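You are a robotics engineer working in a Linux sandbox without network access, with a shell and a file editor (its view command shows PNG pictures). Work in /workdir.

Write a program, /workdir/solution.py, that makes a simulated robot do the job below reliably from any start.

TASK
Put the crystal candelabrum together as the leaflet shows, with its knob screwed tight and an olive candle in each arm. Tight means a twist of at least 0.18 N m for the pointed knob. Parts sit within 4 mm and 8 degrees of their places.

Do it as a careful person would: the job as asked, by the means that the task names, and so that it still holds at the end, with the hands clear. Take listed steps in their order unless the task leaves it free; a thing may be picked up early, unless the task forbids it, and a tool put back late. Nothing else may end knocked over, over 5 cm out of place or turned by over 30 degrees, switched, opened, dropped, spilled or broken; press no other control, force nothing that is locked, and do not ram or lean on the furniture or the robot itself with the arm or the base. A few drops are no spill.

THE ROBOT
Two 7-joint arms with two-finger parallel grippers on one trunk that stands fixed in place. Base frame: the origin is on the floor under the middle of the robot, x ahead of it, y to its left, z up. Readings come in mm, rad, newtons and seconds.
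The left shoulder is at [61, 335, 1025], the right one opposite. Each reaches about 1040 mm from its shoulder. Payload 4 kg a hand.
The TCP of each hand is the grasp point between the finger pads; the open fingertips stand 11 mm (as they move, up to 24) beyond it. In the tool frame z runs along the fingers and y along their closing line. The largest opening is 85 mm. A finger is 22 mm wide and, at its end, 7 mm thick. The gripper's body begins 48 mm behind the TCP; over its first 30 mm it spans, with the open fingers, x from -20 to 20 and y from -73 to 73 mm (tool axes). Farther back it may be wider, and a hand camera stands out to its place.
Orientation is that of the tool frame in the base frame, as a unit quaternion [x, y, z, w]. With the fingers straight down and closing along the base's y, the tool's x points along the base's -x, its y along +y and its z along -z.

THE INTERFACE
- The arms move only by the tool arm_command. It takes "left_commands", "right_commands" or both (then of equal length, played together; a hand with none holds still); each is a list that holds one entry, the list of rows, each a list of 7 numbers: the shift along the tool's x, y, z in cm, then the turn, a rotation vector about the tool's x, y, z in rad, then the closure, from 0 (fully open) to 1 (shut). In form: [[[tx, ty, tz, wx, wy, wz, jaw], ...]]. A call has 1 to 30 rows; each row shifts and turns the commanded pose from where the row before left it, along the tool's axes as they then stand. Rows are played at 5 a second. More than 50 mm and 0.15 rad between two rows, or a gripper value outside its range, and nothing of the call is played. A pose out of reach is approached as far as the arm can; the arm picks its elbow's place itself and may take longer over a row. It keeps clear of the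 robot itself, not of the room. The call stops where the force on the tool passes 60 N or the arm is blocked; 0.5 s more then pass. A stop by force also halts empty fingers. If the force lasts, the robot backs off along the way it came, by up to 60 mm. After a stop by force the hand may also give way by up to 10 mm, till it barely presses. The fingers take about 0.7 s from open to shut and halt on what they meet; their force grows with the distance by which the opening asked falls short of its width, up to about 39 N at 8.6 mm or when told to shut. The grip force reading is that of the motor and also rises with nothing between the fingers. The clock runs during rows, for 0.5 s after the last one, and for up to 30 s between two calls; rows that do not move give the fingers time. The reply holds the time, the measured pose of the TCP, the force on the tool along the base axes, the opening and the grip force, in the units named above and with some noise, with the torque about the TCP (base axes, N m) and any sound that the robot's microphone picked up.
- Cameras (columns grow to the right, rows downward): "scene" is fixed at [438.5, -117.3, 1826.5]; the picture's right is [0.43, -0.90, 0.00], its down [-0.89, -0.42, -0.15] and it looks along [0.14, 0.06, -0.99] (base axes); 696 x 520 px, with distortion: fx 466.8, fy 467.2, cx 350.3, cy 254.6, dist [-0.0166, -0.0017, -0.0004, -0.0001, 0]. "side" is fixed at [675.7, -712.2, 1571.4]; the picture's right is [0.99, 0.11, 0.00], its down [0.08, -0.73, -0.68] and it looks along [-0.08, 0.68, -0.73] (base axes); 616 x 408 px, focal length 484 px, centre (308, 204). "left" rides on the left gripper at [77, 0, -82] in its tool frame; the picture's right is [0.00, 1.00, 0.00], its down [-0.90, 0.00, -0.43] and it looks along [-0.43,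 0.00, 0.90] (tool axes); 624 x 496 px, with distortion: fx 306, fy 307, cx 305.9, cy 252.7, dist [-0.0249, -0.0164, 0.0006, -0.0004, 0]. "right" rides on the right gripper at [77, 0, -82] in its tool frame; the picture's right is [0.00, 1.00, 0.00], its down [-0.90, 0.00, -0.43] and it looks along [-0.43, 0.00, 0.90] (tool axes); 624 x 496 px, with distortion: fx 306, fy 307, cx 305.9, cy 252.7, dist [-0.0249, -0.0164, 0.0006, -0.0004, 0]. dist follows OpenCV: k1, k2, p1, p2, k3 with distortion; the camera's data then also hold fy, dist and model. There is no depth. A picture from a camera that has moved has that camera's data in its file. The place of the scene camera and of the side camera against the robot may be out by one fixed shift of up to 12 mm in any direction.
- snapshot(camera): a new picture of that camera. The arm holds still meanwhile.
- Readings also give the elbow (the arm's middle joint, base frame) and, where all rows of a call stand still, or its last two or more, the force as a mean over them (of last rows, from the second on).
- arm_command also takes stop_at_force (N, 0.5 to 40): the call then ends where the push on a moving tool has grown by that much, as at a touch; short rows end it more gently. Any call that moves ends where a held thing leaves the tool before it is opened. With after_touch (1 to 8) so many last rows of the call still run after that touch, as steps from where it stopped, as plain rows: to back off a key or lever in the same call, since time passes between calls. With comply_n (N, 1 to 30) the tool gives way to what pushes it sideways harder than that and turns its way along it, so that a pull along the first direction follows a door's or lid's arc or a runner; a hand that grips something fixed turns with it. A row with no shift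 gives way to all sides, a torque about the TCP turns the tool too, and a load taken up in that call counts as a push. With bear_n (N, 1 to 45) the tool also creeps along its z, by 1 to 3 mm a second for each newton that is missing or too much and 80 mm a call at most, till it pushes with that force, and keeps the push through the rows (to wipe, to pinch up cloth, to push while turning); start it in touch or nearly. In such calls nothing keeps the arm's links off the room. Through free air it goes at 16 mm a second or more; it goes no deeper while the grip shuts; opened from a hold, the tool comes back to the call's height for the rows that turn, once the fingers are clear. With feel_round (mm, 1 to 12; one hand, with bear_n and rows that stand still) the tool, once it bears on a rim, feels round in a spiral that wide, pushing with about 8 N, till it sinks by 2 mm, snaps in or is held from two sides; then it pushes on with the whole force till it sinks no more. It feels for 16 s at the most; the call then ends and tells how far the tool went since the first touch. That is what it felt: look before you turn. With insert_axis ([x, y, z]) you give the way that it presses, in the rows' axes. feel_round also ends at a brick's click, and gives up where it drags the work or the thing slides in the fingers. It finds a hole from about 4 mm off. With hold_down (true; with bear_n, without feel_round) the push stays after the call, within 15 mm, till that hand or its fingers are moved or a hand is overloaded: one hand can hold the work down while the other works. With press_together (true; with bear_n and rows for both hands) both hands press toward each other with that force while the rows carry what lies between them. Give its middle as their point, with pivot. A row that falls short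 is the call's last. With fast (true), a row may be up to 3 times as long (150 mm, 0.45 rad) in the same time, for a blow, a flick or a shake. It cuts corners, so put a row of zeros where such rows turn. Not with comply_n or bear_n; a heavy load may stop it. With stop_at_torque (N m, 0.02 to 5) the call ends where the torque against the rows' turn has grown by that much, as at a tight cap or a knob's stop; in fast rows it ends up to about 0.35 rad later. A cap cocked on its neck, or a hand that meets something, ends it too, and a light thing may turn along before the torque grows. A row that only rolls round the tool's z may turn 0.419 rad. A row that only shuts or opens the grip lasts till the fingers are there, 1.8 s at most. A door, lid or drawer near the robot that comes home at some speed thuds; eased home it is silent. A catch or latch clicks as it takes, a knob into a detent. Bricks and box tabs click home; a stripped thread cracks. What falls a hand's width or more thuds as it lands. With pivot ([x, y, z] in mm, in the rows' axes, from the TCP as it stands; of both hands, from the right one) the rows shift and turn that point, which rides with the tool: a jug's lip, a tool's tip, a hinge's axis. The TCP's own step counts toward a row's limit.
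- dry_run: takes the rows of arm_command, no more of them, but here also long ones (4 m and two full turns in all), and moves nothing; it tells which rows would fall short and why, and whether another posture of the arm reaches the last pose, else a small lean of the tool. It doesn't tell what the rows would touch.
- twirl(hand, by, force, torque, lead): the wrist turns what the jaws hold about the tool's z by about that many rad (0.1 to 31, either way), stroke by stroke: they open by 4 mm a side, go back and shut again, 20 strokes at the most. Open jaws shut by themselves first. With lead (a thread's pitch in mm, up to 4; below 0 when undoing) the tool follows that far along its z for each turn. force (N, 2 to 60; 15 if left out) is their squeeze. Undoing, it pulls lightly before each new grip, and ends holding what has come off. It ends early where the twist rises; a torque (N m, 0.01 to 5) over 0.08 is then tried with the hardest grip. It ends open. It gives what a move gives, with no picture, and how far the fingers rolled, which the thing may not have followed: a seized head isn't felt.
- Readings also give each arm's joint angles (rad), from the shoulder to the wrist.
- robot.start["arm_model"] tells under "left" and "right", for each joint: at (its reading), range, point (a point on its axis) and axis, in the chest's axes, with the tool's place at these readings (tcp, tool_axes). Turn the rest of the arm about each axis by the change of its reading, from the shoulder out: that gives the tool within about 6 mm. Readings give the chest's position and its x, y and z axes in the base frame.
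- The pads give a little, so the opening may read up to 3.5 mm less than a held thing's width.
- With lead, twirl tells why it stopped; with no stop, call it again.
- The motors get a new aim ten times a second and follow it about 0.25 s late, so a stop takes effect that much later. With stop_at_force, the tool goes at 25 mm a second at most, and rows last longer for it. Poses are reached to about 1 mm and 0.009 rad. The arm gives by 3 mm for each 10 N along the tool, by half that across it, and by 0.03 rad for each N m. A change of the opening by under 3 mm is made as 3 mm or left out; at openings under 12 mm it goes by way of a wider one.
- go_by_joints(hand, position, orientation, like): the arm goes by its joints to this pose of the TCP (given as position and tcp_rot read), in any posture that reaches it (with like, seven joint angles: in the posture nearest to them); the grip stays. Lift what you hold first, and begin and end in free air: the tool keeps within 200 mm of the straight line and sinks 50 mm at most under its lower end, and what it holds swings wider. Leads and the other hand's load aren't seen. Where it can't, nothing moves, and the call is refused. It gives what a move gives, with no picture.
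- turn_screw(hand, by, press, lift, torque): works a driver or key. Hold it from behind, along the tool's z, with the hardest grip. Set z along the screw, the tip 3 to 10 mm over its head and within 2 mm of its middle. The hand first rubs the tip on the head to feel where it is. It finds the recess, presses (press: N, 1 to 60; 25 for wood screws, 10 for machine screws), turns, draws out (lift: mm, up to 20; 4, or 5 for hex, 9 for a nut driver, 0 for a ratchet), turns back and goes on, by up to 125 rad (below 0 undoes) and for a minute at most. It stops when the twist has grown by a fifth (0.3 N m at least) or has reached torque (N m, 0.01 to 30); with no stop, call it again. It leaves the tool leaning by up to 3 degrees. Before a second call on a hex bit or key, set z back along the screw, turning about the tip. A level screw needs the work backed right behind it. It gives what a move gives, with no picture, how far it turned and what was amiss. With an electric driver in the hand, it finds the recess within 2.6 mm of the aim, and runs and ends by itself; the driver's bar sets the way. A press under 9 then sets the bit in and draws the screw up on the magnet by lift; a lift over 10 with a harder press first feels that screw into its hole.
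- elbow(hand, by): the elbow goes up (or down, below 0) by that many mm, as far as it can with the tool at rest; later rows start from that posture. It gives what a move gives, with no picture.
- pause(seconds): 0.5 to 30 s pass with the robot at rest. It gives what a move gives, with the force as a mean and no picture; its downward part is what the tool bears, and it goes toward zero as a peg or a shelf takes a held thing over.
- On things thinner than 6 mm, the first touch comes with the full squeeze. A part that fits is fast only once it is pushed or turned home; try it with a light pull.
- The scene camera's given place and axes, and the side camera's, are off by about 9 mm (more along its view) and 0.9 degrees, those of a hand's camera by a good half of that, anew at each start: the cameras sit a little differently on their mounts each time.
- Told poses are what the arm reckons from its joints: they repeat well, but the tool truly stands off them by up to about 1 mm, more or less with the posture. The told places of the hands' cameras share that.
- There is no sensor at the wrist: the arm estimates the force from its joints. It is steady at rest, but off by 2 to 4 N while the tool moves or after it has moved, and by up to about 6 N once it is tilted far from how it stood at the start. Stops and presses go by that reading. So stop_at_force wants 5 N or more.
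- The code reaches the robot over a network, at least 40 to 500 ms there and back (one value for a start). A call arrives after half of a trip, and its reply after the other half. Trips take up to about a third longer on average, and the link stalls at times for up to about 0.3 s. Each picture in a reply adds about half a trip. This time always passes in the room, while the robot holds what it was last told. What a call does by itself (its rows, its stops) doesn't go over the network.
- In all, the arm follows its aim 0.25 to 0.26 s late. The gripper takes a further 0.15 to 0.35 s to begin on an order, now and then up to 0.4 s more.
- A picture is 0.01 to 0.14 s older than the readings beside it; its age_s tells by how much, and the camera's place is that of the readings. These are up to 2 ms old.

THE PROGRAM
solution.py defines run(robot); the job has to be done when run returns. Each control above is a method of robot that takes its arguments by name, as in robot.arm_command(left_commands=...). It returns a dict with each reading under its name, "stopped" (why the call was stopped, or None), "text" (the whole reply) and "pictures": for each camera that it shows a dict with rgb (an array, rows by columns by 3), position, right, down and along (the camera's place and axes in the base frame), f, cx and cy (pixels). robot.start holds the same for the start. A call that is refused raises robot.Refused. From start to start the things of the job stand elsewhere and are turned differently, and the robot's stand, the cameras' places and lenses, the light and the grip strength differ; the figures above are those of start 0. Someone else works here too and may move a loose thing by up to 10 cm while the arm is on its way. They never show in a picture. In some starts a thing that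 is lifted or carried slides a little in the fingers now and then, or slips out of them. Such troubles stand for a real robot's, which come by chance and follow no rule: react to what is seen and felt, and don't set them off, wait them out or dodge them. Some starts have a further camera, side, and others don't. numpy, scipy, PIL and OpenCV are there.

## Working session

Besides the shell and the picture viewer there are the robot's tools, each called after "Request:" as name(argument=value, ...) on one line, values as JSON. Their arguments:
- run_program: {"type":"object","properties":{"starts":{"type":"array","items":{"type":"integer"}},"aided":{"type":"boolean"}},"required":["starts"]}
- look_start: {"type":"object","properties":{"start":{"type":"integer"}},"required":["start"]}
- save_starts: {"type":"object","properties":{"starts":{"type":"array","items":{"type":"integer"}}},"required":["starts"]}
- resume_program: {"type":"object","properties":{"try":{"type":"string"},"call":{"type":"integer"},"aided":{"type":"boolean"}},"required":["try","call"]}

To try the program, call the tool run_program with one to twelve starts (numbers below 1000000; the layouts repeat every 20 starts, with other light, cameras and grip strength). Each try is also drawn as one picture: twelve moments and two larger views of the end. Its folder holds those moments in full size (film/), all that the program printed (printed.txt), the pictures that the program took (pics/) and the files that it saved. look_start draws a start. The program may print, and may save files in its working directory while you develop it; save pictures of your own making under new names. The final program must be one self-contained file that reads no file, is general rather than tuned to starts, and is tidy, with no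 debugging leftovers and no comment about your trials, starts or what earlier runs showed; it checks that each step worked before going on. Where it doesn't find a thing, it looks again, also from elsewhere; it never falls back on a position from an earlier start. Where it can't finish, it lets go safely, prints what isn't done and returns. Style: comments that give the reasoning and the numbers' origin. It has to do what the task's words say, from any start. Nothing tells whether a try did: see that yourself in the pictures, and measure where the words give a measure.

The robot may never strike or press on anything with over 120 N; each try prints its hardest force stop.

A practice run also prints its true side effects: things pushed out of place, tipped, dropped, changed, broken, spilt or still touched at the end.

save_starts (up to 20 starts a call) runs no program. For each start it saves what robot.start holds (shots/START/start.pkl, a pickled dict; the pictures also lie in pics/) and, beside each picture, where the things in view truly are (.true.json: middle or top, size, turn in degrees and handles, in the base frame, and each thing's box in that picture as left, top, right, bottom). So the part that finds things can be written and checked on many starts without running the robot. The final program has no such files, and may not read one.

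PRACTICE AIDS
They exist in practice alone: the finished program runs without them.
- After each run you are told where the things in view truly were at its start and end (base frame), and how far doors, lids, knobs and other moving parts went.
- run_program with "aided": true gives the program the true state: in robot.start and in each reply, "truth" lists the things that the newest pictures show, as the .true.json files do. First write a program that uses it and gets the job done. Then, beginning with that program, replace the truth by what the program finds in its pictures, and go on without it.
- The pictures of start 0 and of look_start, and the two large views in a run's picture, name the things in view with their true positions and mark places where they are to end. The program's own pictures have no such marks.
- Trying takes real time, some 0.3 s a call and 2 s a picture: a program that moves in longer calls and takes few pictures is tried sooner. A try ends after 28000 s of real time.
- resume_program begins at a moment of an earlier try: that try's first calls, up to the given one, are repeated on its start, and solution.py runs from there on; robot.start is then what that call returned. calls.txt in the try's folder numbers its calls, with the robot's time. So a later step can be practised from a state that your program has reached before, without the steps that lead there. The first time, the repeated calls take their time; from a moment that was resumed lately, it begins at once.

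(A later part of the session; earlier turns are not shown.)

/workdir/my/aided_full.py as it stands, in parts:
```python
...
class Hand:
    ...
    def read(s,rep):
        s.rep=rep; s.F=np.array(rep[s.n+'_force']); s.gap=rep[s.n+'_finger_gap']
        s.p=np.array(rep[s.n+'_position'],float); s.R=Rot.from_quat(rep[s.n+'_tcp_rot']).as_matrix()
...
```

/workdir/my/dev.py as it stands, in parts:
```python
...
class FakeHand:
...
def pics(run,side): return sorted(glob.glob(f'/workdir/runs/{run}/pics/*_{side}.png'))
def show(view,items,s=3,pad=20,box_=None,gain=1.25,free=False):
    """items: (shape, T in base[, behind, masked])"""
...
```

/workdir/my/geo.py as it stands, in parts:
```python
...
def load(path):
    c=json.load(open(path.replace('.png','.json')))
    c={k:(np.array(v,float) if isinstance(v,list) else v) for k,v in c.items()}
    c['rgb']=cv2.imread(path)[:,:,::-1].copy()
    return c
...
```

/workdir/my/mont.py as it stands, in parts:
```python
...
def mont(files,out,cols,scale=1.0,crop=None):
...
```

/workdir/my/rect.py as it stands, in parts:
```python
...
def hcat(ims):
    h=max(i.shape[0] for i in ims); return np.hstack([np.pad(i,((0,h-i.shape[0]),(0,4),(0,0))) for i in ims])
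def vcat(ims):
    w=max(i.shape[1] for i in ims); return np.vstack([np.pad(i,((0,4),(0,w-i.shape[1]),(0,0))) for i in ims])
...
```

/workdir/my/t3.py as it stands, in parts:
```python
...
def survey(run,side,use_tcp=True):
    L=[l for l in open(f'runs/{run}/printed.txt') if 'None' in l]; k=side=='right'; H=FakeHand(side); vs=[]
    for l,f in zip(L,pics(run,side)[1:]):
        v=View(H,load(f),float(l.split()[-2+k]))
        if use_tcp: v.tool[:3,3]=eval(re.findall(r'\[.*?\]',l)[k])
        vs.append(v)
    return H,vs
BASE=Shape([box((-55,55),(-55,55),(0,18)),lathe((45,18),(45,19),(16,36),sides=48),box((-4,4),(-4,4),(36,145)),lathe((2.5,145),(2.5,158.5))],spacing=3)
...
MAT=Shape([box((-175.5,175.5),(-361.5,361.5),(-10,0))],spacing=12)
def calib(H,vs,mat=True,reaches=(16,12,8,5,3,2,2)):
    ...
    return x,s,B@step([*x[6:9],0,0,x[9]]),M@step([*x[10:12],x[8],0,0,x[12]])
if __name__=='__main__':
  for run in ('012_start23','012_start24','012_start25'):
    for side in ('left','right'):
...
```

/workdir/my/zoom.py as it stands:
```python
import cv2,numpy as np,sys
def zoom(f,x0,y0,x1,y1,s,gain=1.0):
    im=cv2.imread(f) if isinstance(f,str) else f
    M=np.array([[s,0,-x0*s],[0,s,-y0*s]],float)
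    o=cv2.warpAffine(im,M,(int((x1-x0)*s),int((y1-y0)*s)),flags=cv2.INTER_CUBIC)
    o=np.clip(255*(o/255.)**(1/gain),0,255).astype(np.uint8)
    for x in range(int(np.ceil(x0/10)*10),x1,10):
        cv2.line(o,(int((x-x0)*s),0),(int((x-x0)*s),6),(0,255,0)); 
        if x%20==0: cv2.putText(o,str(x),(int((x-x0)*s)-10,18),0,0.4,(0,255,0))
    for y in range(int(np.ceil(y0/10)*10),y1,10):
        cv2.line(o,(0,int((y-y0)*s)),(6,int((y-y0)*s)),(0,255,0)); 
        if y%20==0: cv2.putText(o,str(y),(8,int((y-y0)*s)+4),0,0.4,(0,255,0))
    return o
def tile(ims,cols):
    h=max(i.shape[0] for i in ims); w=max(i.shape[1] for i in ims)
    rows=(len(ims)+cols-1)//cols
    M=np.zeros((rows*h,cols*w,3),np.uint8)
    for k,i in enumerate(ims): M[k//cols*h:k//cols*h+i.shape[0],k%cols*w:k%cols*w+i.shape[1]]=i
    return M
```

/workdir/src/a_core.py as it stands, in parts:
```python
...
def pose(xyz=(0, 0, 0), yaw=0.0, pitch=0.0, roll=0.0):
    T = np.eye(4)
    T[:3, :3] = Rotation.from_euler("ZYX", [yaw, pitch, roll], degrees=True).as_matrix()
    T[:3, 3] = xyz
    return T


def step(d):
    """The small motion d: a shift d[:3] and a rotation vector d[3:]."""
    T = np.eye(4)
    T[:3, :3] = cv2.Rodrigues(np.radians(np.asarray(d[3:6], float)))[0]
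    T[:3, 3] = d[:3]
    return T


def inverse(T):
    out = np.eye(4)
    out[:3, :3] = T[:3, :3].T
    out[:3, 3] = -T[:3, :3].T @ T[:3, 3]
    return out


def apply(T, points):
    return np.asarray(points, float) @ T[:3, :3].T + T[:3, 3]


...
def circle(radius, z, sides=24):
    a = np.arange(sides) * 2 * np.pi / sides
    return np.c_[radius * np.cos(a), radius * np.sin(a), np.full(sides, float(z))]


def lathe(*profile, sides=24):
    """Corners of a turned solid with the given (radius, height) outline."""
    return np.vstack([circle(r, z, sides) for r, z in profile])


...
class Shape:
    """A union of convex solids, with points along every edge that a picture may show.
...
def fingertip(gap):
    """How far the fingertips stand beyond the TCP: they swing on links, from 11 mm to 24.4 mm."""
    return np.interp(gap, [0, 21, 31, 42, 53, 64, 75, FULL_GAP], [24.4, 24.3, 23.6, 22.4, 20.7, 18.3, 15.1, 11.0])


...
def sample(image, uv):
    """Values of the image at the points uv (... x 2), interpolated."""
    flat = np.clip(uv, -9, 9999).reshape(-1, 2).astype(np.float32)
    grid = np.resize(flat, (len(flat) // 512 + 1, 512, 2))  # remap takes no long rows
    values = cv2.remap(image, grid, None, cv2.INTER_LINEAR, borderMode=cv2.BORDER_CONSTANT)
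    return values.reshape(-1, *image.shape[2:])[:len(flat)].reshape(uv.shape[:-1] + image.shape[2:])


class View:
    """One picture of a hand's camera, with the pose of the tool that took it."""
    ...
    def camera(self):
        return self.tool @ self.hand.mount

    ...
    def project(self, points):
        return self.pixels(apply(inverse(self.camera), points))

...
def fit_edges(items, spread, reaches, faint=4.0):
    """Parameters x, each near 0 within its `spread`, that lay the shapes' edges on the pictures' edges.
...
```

View /workdir/my/a.png

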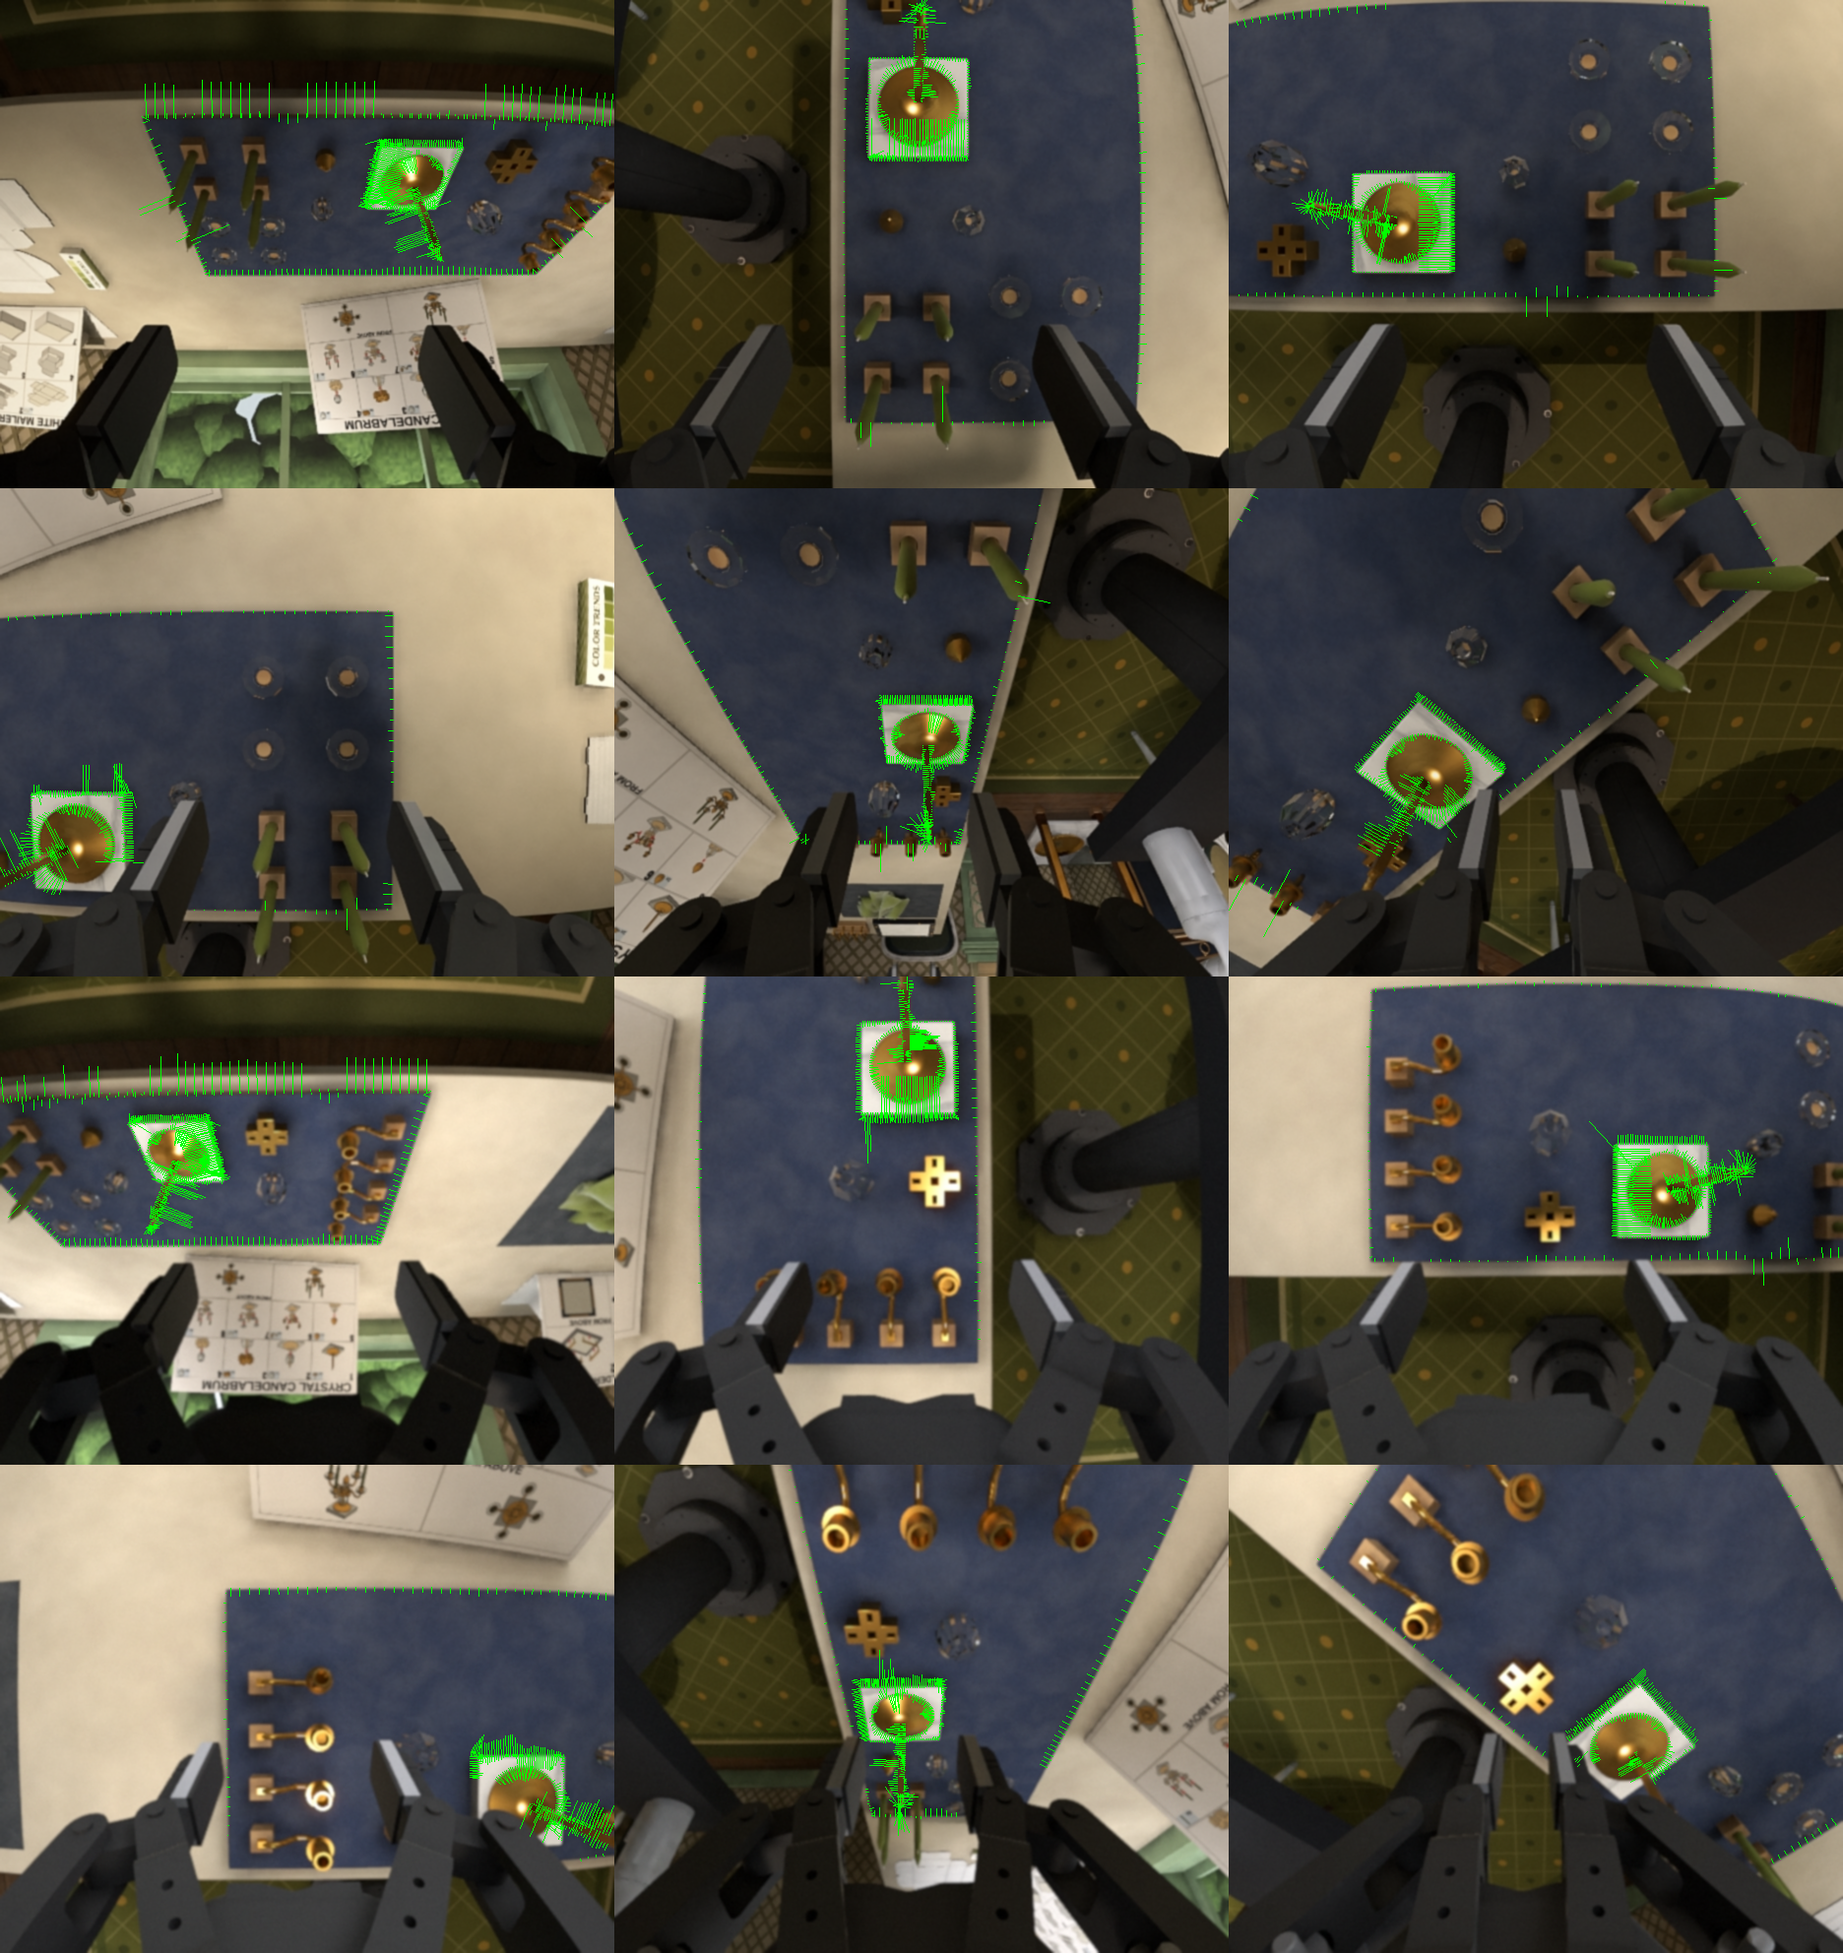

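```bash
cd /workdir && cat > my/t5.py <<'EOF'
from t3 import *
class Line(Shape):
    def __init__(s,a,b,n):
        a,b=np.array(a,float),np.array(b,float); s.P=a+(b-a)*np.linspace(.12,.88,n)[:,None]; s.T=np.tile((b-a)/np.linalg.norm(b-a),(n,1))
    def edges(s,eye): return s.P,s.T
ims=[]
for run in ('012_start23','012_start24','012_start25'):
  for side in ('left','right'):
    H,vs=survey(run,side,True); x0,s,B,M=calib(H,vs); m0=H.mount
    for v in vs: del v.__dict__['free']
    # x: 0-5 mount, 6-9 base, 10-12 mat, 13 thick, 14 len, 15 dy, 16.. dz for 66, 21
    mount=lambda x:m0@step(x[:6]); items=[]
    for k,v in enumerate(vs):
        items.append((v,BASE,lambda x,v=v:inverse(v.tool@mount(x))@B@step([*x[6:9],0,0,x[9]]),(),True))
        items.append((v,MAT,lambda x,v=v:inverse(v.tool@mount(x))@M@step([*x[10:12],x[8],0,0,x[12]]),(),True))
        if k in (1,2,3,5):
            t=fingertip(v.gap); g=v.gap/2; dz=lambda x,k=k:(0,0,0,x[16],0,x[17])[k]
            for s in (-1,1):
                for a,b,n,f in (((11,s*g,t),(11,s*g,t-37.5),16,lambda x,s=s:(0,s*x[15],0)),((11,s*(g+6.35),t),(11,s*(g+6.35),t-37.5),16,lambda x,s=s:(0,s*(x[15]+x[13]),0)),
                    ((11,s*g,t),(11,s*(g+6.35),t),8,lambda x:(0,0,0)),((11,s*g,t-37.5),(11,s*(g+6.35),t-37.5),8,lambda x:(0,0,-x[14]))):
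                    items.append((v,Line(a,b,n),lambda x,f=f,dz=dz:inverse(mount(x))@pose(np.add(f(x),(0,0,dz(x)))),(),False))
    x,s=fit_edges(items,[3,3,3,.5,.5,.5,3,3,3,1,3,3,1,1,1,1,1,1],(8,8,5,3,2,2,2)); H.mount=mount(x)
    print(run,side,x[:6],x[6:9],x[13:],round(s,2))
    v=vs[2]; ims.append(show(v,[(it[1],v.camera@it[2](x),(),False) for it in items if it[0] is v and isinstance(it[1],Line)][:4],4))
    v=vs[5]; ims.append(show(v,[(it[1],v.camera@it[2](x),(),False) for it in items if it[0] is v and isinstance(it[1],Line)],4))
cv2.imwrite('my/a.png',tile(ims,4))
EOF
python3 my/t5.py
```

```text
012_start23 left [-0.4   0.16  0.29  0.03  0.05 -0.01] [ 0.01  0.08 -0.12] [-1.19  0.66  1.74 -0.03  0.04] 0.88
012_start23 right [-0.25  0.92  0.08  0.11  0.02  0.07] [ 0.01 -0.06  0.12] [-1.02  1.43  1.61  0.    0.06] 0.79
012_start24 left [-0.77  0.24  0.36  0.04  0.09  0.06] [-0.06  0.16 -0.15] [-1.01  1.44  1.65 -0.05  0.15] 0.81
012_start24 right [ 0.31  0.15  1.01  0.08 -0.03 -0.06] [-0.06 -0.18 -0.69] [-1.    1.56  1.63 -0.09  0.13] 0.74
012_start25 left [-0.7  -0.24  0.19 -0.02  0.09  0.04] [-0.01  0.13 -0.05] [-1.25  1.36  1.69 -0.06  0.03] 0.87
012_start25 right [ 0.12  0.53  0.41  0.09 -0.01 -0.03] [-0.09 -0.04 -0.24] [-1.25  0.91  1.74 -0.19  0.05] 0.86
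```

View /workdir/my/a.png

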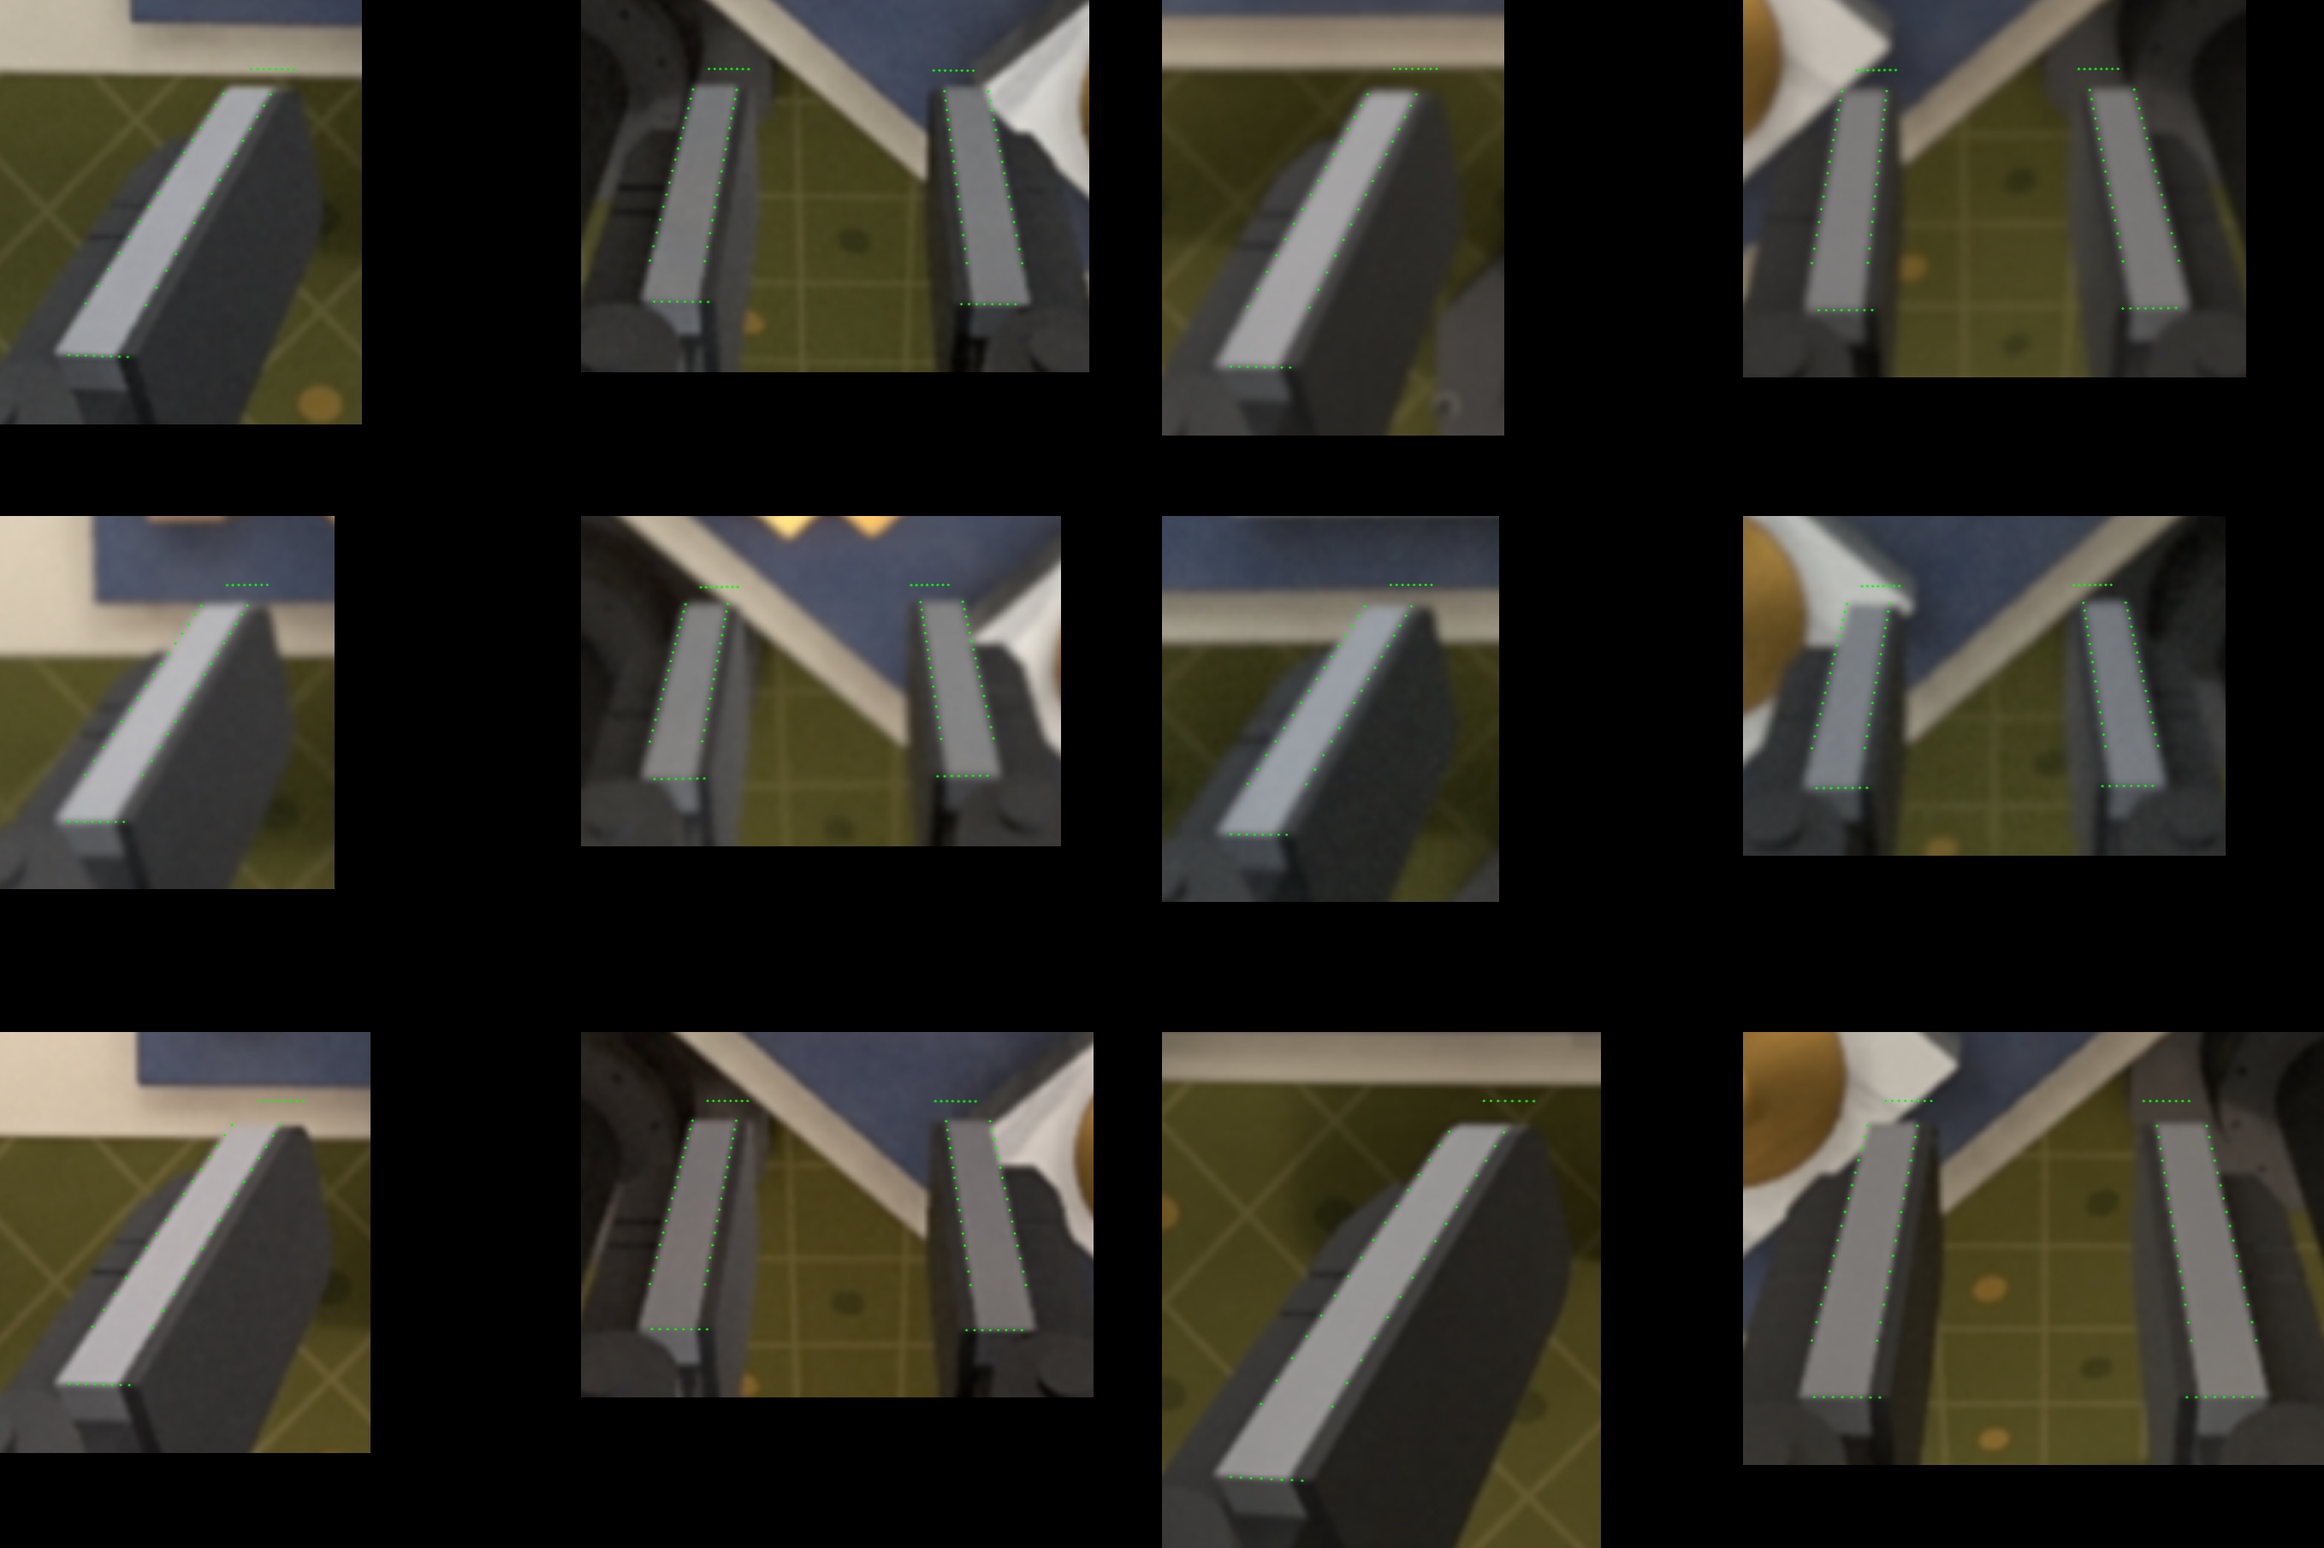

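```bash
cd /workdir && python3 - <<'EOF'
s=open('my/t5.py').read()
s=s.replace("t=fingertip(v.gap); g=v.gap/2;","t=fingertip(v.gap); g=v.gap/2+1.65;").replace("(11,","(9,").replace("6.35","5.2").replace("(0,0,dz(x))","(x[18],0,dz(x)+x[19])").replace("1,1,1,1,1,1],(8","1,1,1,1,1,1,DX,DZ],(8")
s=s.replace("ims=[]\n","ims=[]; DX,DZ=map(float,sys.argv[1:3])\n")
open('my/t5.py','w').write(s)
EOF
python3 my/t5.py 2 2; python3 my/t5.py 0 0
```

```text
012_start23 left [-0.43  0.01  0.07  0.    0.05 -0.01] [0.03 0.06 0.03] [-0.08 -2.93  0.02 -0.08  0.02  2.36 -3.94] 0.9
012_start23 right [-0.32 -0.15  0.1  -0.01  0.04  0.03] [ 0.02  0.   -0.11] [ 0.09 -2.77 -0.09 -0.06 -0.05  2.95 -4.02] 0.79
012_start24 left [-0.78  0.06  0.19  0.01  0.09  0.06] [-0.06  0.11 -0.11] [ 0.13 -2.86 -0.02 -0.09  0.1   2.25 -4.51] 0.83
012_start24 right [ 0.36  0.03  0.27  0.02 -0.04 -0.03] [-0.04 -0.07 -0.23] [ 0.13 -2.84 -0.12 -0.01  0.04  2.56 -5.37] 0.76
012_start25 left [-0.69 -0.03  0.21  0.01  0.08  0.05] [-0.06  0.12 -0.05] [-0.1  -2.99  0.06 -0.05  0.13  1.82 -4.43] 0.88
012_start25 right [ 0.08 -0.07  0.22  0.   -0.   -0.05] [-0.08 -0.01 -0.2 ] [-0.12 -2.93  0.03 -0.26 -0.06  2.65 -3.9 ] 0.87
012_start23 left [-0.23 -0.43  0.31 -0.04  0.02  0.02] [ 0.02  0.05 -0.24] [ 0.13 -1.59  1.67  0.07  0.39  0.    0.  ] 0.87
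012_start23 right [-0.51 -0.24  0.24 -0.02  0.06  0.03] [ 0.04  0.02 -0.24] [ 0.34 -1.31  1.74  0.19  0.45  0.    0.  ] 0.76
012_start24 left [-0.66 -0.43  0.37 -0.04  0.07  0.07] [-0.02  0.11 -0.31] [ 0.34 -1.45  1.67  0.09  0.5   0.    0.  ] 0.81
012_start24 right [ 0.3  -0.88  0.54 -0.08 -0.02 -0.08] [ 0.01 -0.08 -0.58] [ 0.4  -1.19  1.91  0.19  0.52  0.    0.  ] 0.72
012_start25 left [-0.58 -0.86  0.63 -0.08  0.06  0.08] [-0.    0.15 -0.43] [ 0.09 -1.33  1.58  0.03  0.26  0.    0.  ] 0.85
012_start25 right [ 0.07 -0.38  0.61 -0.03  0.   -0.07] [-0.07 -0.07 -0.46] [ 0.13 -1.3   1.86 -0.    0.48  0.    0.  ] 0.84
```

```bash
cd /workdir && cat > my/t6.py <<'EOF'
from t3 import *
def pad_faces(gap,dz=0):
    tip=fingertip(gap)+dz
    return Shape([box((10,11),(s*(gap/2+1.65),s*(gap/2+6.85)),(tip-38.6,tip-4)) for s in (-1,1)],spacing=1.5)
class Flat(Shape):
    def __init__(s,loops,spacing):
        P=[];T=[]
        for l in loops:
            for a,b in zip(l,np.roll(l,-1,0)):
                n=max(1,round(np.linalg.norm(b-a)/spacing)); P+=list(a+(b-a)*((np.arange(n)+.5)/n)[:,None]); T+=[(b-a)/np.linalg.norm(b-a)]*n
        s.P=np.array(P); s.T=np.array(T)
    def edges(s,eye): return s.P,s.T
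def pad_faces(gap):
    tip=fingertip(gap)
    return Flat([np.array([[11,s*(gap/2+a),tip-b] for a,b in ((1.65,3.9),(6.85,3.9),(6.85,38.5),(1.65,38.5))]) for s in (-1,1)],1.5)
def cal(H,vs,lit,mat,base=BASE):
    B=pose((605,-10,745)); M=pose((694.5,-9.5,745)); x0=np.zeros(15); H.calibrated=False
    for stage in (0,1):
        for v in vs: v.__dict__.pop('free',None)
        mount=lambda x:H.told_mount@step((x+x0)[:6]); items=[]
        Bx=lambda x:B@step([*(x+x0)[6:9],0,0,(x+x0)[9]])
        for k,v in enumerate(vs):
            items.append((v,base,lambda x,v=v:inverse(v.tool@mount(x))@Bx(x),(),True))
            if mat: items.append((v,MAT,lambda x,v=v:inverse(v.tool@mount(x))@M@step([*(x+x0)[10:12],(x+x0)[8],0,0,(x+x0)[12]]),(),True))
            if stage and k in lit: items.append((v,pad_faces(v.gap),lambda x:inverse(mount(x)),(),False))
        x,s=fit_edges(items,[5,5,8,1,1,1,10,10,10,5]+([10,10,5] if mat else [0,0,0])+[0,0],(8,5,3,2,2) if stage else (16,12,8,5,3))
        H.mount=mount(x); H.calibrated=True; x0=x0+x
    return x0,s
if __name__=='__main__':
 for run in ('012_start23','012_start24','012_start25'):
  for side in ('left','right'):
    H,vs=survey(run,side,True); ref,s=cal(H,vs,(1,2,3,5),True); m=H.mount; print(run,side,ref[:10],round(s,2))
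    for name,ks,lit,mat in (('all nomat',range(6),(1,2,3,5),0),('124 nomat',(1,2,4),(0,1),0),('1245 nomat',(1,2,4,5),(0,1,3),0),('1245 mat',(1,2,4,5),(0,1,3),1),('12 nomat',(1,2),(0,1),0)):
        H.mount=H.told_mount; x,s=cal(H,[vs[k] for k in ks],lit,mat)
        e=[apply(H.mount@inverse(m),p)-p for p in ([0,0,20.],[-60,0,150.])]
        print('     %-11s'%name,(x-ref)[:10],'at tips',e[0],'at 150',e[1])
EOF
python3 my/t6.py
```

```text
012_start23 left [ 1.68 -2.12 -3.66  0.33 -0.37 -0.33  1.16 -1.27 -0.25 -0.12] 0.9
     all nomat   [-0.07  0.01  0.05  0.    0.02 -0.03  0.08  0.15  0.38  0.03] at tips [-0.03 -0.01  0.04] at 150 [-0.02  0.04  0.04]
     124 nomat   [-0.21  0.02  0.15 -0.02  0.07 -0.08  0.19 -0.17 -0.49  0.11] at tips [-0.12 -0.02  0.1 ] at 150 [-0.16  0.14  0.08]
     1245 nomat  [-0.2   0.02  0.14 -0.02  0.06 -0.09  0.23 -0.15 -0.34  0.08] at tips [-0.11 -0.02  0.1 ] at 150 [-0.14  0.13  0.08]
     1245 mat    [-0.09 -0.01  0.15 -0.03  0.02 -0.04  0.08 -0.02 -0.23  0.04] at tips [-0.11 -0.01  0.11] at 150 [-0.17  0.05  0.08]
     12 nomat    [-0.26  0.04  0.12 -0.    0.05 -0.16  0.56 -0.16 -0.56  0.19] at tips [-0.09 -0.07  0.09] at 150 [-0.09  0.05  0.09]
012_start23 right [-3.05 -4.15 -4.49 -0.08  0.07  0.26  1.05  1.42 -1.02  0.01] 0.8
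     all nomat   [ 0.06 -0.04  0.15 -0.02 -0.01  0.05  0.14 -0.47  0.88 -0.1 ] at tips [-0.08  0.01  0.12] at 150 [-0.13 -0.01  0.1 ]
     124 nomat   [-0.09 -0.03  0.28 -0.04  0.03 -0.02 -0.12 -0.18  0.06  0.08] at tips [-0.16 -0.02  0.21] at 150 [-0.25  0.05  0.17]
     1245 nomat  [-0.   -0.03  0.27 -0.04  0.01  0.03 -0.01 -0.27  0.28  0.06] at tips [-0.16  0.01  0.2 ] at 150 [-0.24  0.03  0.16]
     1245 mat    [ 0.05 -0.04  0.25 -0.04 -0.02  0.02 -0.06  0.33 -0.51  0.03] at tips [-0.15 -0.    0.18] at 150 [-0.24 -0.05  0.14]
     12 nomat    [-0.07  0.06  0.21  0.01  0.01 -0.03 -0.16 -0.36  0.98  0.06] at tips [-0.13 -0.03  0.17] at 150 [-0.12 -0.    0.18]
012_start24 left [  2.     6.9  -11.55  -0.24   0.16   0.55  -0.18  -1.19  -1.63  -0.14] 0.83
     all nomat   [-0.11 -0.14  0.22 -0.05  0.03 -0.06  0.02  0.77  1.28  0.09] at tips [-0.07 -0.02  0.19] at 150 [-0.18  0.05  0.14]
     124 nomat   [ 0.2  -0.1   0.25 -0.04 -0.04  0.17 -0.51  0.78  1.29 -0.12] at tips [-0.09  0.05  0.22] at 150 [-0.18 -0.05  0.17]
     1245 nomat  [ 0.12 -0.07  0.25 -0.03 -0.02  0.11 -0.32  0.67  1.22 -0.08] at tips [-0.1   0.02  0.22] at 150 [-0.17 -0.03  0.19]
     1245 mat    [ 0.22  0.06  0.07  0.   -0.05  0.18 -0.47 -0.33 -0.24 -0.14] at tips [-0.08  0.05  0.04] at 150 [-0.08 -0.07  0.04]
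     12 nomat    [ 1.37  0.87  3.66  0.1  -0.16 -0.46  1.02  0.84 -1.97  0.51] at tips [-2.16  1.15  3.05] at 150 [-1.93  0.74  3.16]
012_start24 right [  1.01   4.02 -10.7   -0.12   0.55   0.26  -0.56   1.49  -2.32   0.15] 0.75
     all nomat   [ 0.09 -0.26  0.24 -0.12 -0.02  0.06 -0.1  -1.1   2.1  -0.1 ] at tips [-0.1   0.02  0.16] at 150 [-0.38 -0.02  0.04]
     124 nomat   [ 0.42 -0.17  0.24 -0.1  -0.13  0.17  0.13 -1.2   2.43 -0.27] at tips [-0.14  0.06  0.15] at 150 [-0.36 -0.26  0.04]
     1245 nomat  [ 0.21 -0.18  0.28 -0.09 -0.07  0.08  0.03 -0.92  2.08 -0.17] at tips [-0.13  0.01  0.21] at 150 [-0.34 -0.17  0.12]
     1245 mat    [ 0.09 -0.06  0.15 -0.04 -0.05 -0.02 -0.01  0.74 -0.44 -0.05] at tips [-0.09 -0.03  0.11] at 150 [-0.18 -0.16  0.07]
     12 nomat    [-3.04  1.95  4.92  0.09  0.27  0.11 -1.23 -0.54 -3.45 -0.19] at tips [-3.69 -2.44  3.74] at 150 [-3.48 -1.76  3.83]
012_start25 left [ 1.47  2.26 -1.36 -0.35 -0.48 -0.01 -0.63 -1.28 -1.37 -0.07] 0.89
     all nomat   [-0.07 -0.07  0.1  -0.04  0.02 -0.05  0.04  0.4   0.88  0.01] at tips [-0.04 -0.02  0.08] at 150 [-0.12  0.03  0.04]
     124 nomat   [-0.26 -0.02  0.06 -0.04  0.08 -0.06  0.12  0.14  0.39  0.12] at tips [-0.08 -0.04  0.01] at 150 [-0.16  0.16 -0.03]
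     1245 nomat  [-0.12 -0.02  0.11 -0.03  0.05 -0.02  0.05  0.07  0.38  0.04] at tips [-0.08 -0.01  0.07] at 150 [-0.15  0.1   0.03]
     1245 mat    [ 0.01  0.05  0.04 -0.01  0.01  0.05 -0.09 -0.23 -0.2  -0.03] at tips [-0.07  0.01  0.01] at 150 [-0.08  0.04  0.  ]
     12 nomat    [-0.26 -0.11  0.13 -0.08  0.07 -0.1   0.24 -0.07 -0.73  0.18] at tips [-0.1  -0.07  0.06] at 150 [-0.28  0.1  -0.02]
012_start25 right [ 0.9  -3.03 13.03 -0.2   0.19 -0.06  0.01  1.27 -2.01 -0.08] 0.87
     all nomat   [-0.02  0.01  0.02  0.    0.01 -0.   -0.02 -0.16  0.28 -0.01] at tips [-0.01  0.    0.02] at 150 [-0.01  0.03  0.02]
     124 nomat   [-0.09  0.02 -0.03  0.    0.01 -0.06 -0.12  0.2  -0.1   0.02] at tips [-0.   -0.04 -0.03] at 150 [ 0.01 -0.01 -0.02]
     1245 nomat  [-0.02  0.01 -0.03  0.   -0.   -0.03 -0.05  0.17 -0.01 -0.01] at tips [ 0.   -0.02 -0.04] at 150 [ 0.01 -0.03 -0.03]
     1245 mat    [ 0.02 -0.01 -0.03 -0.01 -0.02 -0.02 -0.02  0.27 -0.13 -0.03] at tips [ 0.   -0.01 -0.04] at 150 [-0.02 -0.07 -0.05]
     12 nomat    [-1.12 -0.12 -8.17 -0.07  0.08  1.43  3.31 -0.12  7.97 -1.53] at tips [ 3.54 -1.68 -7.4 ] at 150 [ 3.39 -1.45 -7.47]
```

```bash
cd /workdir && cat > my/t7.py <<'EOF'
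from t6 import *
def cal0():
    out={}
    for side in ('left','right'):
        H=FakeHand(side); vs=[View(H,load(f),85.3) for f in pics('005_start0',side)[-10:]]
        x,s=cal(H,vs,(),False); out[side]=(H,pose((605,-10,745))@step([*x[6:9],0,0,x[9]])); print(side,x[:10],s)
    return out
if __name__=='__main__':
    C=cal0(); pickle.dump({k:(v[0].mount,v[1]) for k,v in C.items()},open('my/c0.pkl','wb'))
    from mont import mont
    mont(pics('004_start0','left')[1:]+pics('004_start0','right')[1:],'my/a.png',6,0.5)
EOF
python3 my/t7.py
```

```text
left [ 3.08 -1.28 -0.65 -0.51 -0.22 -0.39 -0.77  0.4   0.12 -0.18] 0.8384592533111572
right [ -2.49   6.23 -13.15   0.04  -0.27   0.53  -0.09   1.09   0.77  -0.37] 0.8603634238243103
```

View /workdir/my/a.png

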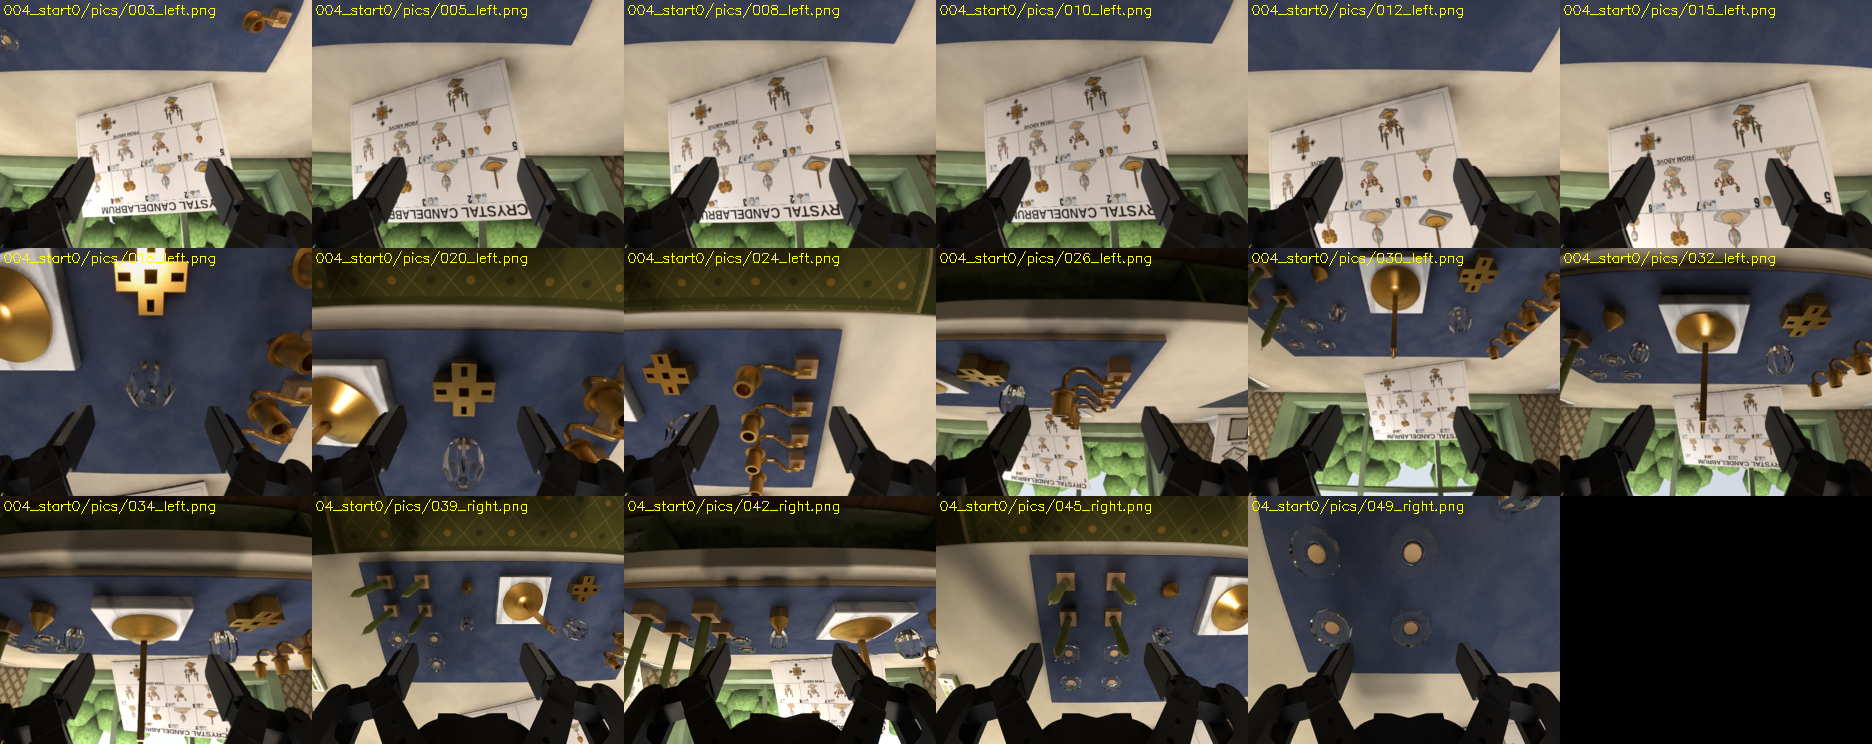

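```bash
cd /workdir && cat > my/t8.py <<'EOF'
from t6 import *
def tube(path,r):
    ball=np.vstack([circle(r*np.cos(a),r*np.sin(a),10) for a in np.radians([-60,-20,20,60])]+[[0,0,r],[0,0,-r]])
    return [np.vstack([ball+(a[0],0,a[1]),ball+(b[0],0,b[1])]) for a,b in zip(path,path[1:])]
def mk():
    S={}
    S['large']=Shape([lathe((13,0),(22,12),(24,26),(22,40),(13,52),sides=8)])
    S['small']=Shape([lathe((9,0),(15,8),(16.5,18),(15,28),(9,36),sides=8)])
    S['knob']=Shape([lathe((13.5,0),(13.5,15),(0.5,36),sides=12)])
    S['ring']=Shape([lathe((24,0),(24,10),sides=12)],[circle(12,10,12)])
    S['candle']=Shape([lathe((6.5,0),(6.5,108),(1.5,119)),lathe((0.8,119),(0.8,125),sides=8)])
    S['arm']=Shape([lathe((10.75,44),(10.75,71))+(66,0,0),lathe((15,42),(15,44))+(66,0,0),box((-4.5,4.5),(-2.5,2.5),(0,19.5)),box((-5,5),(-3,3),(19.5,27.5))]+tube([(0,24.5),(14,29.2),(22,25.5),(40,11.4),(53,12),(64,21.5),(66,39)],3),[circle(7,71)+(66,0,0)])
    return S
def V0(n,side):
    m,B=pickle.load(open('my/c0.pkl','rb'))[side]; H=FakeHand(side); H.mount=m; H.calibrated=True
    return View(H,load(f'runs/004_start0/pics/{n:03d}_{side}.png'),85.3)
def rectify(v,o,eu,ev,u0,u1,v0,v1,s,gain=1.4,step=5):
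    U,W=np.meshgrid(u0+np.arange(int((u1-u0)*s))/s, v1-np.arange(int((v1-v0)*s))/s)
    P=np.array(o,float)+U[...,None]*np.array(eu,float)+W[...,None]*np.array(ev,float)
    im=sample(v.rgb,v.project(P))[...,::-1]; im=(255*(np.clip(im,0,255)/255.)**(1/gain)).astype(np.uint8).copy(); g=im.copy()
    for u in range(int(np.ceil(u0/step)*step),int(u1)+1,step): cv2.line(g,(int((u-u0)*s),0),(int((u-u0)*s),9999),(0,255,0))
    for w in range(int(np.ceil(v0/step)*step),int(v1)+1,step): cv2.line(g,(0,int((v1-w)*s)),(9999,int((v1-w)*s)),(0,255,0))
    im=cv2.addWeighted(im,.85,g,.15,0)
    for u in range(int(np.ceil(u0/10)*10),int(u1)+1,10): cv2.putText(im,str(u),(int((u-u0)*s)-8,12),0,0.4,(0,255,255))
    for w in range(int(np.ceil(v0/10)*10),int(v1)+1,10): cv2.putText(im,str(w),(0,int((v1-w)*s)+4),0,0.4,(0,255,255))
    return im
from rect import hcat,vcat
if __name__=='__main__':
    S=mk(); L=lambda n:V0(n,'left'); R=lambda n:V0(n,'right'); d=np.array([-.7,.4,0]); e=np.array([-.1,1.,.5])
    arm=pose(d+(565,305,748.5),-90,2.7)
    ims=[show(L(18),[(S['large'],pose(d+(670,125,745)))],4,gain=1.6),show(L(20),[(S['large'],pose(d+(670,125,745)))],4,gain=1.6),show(L(34),[(S['large'],pose(d+(670,125,745)))],5,gain=1.6),show(L(34),[(S['small'],pose(d+(660,-135,745)))],6,gain=1.6),
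      show(R(42),[(S['knob'],pose(e+(575,-135,745)))],6,gain=1.6),show(R(49),[(S['ring'],pose(e+(792,-220,745)))],3.5,gain=1.8),show(R(49),[(S['ring'],pose(e+(792,-315,745)))],3.5,gain=1.8),show(R(42),[(S['ring'],pose(e+(710,-220,745)))],5,gain=1.6),
      show(L(26),[(S['arm'],arm)],3.5),show(L(24),[(S['arm'],arm)],3.5),show(R(39),[(S['candle'],pose(e+(560,-310,745)))],4.5,gain=1.6),show(R(45),[(S['candle'],pose(e+(625,-310,745)))],3.5,gain=1.6)]
    cv2.imwrite('my/a.png',vcat([hcat(ims[i:i+4]) for i in (0,4,8)]))
EOF
python3 my/t8.py
```

```text
(no output)
```

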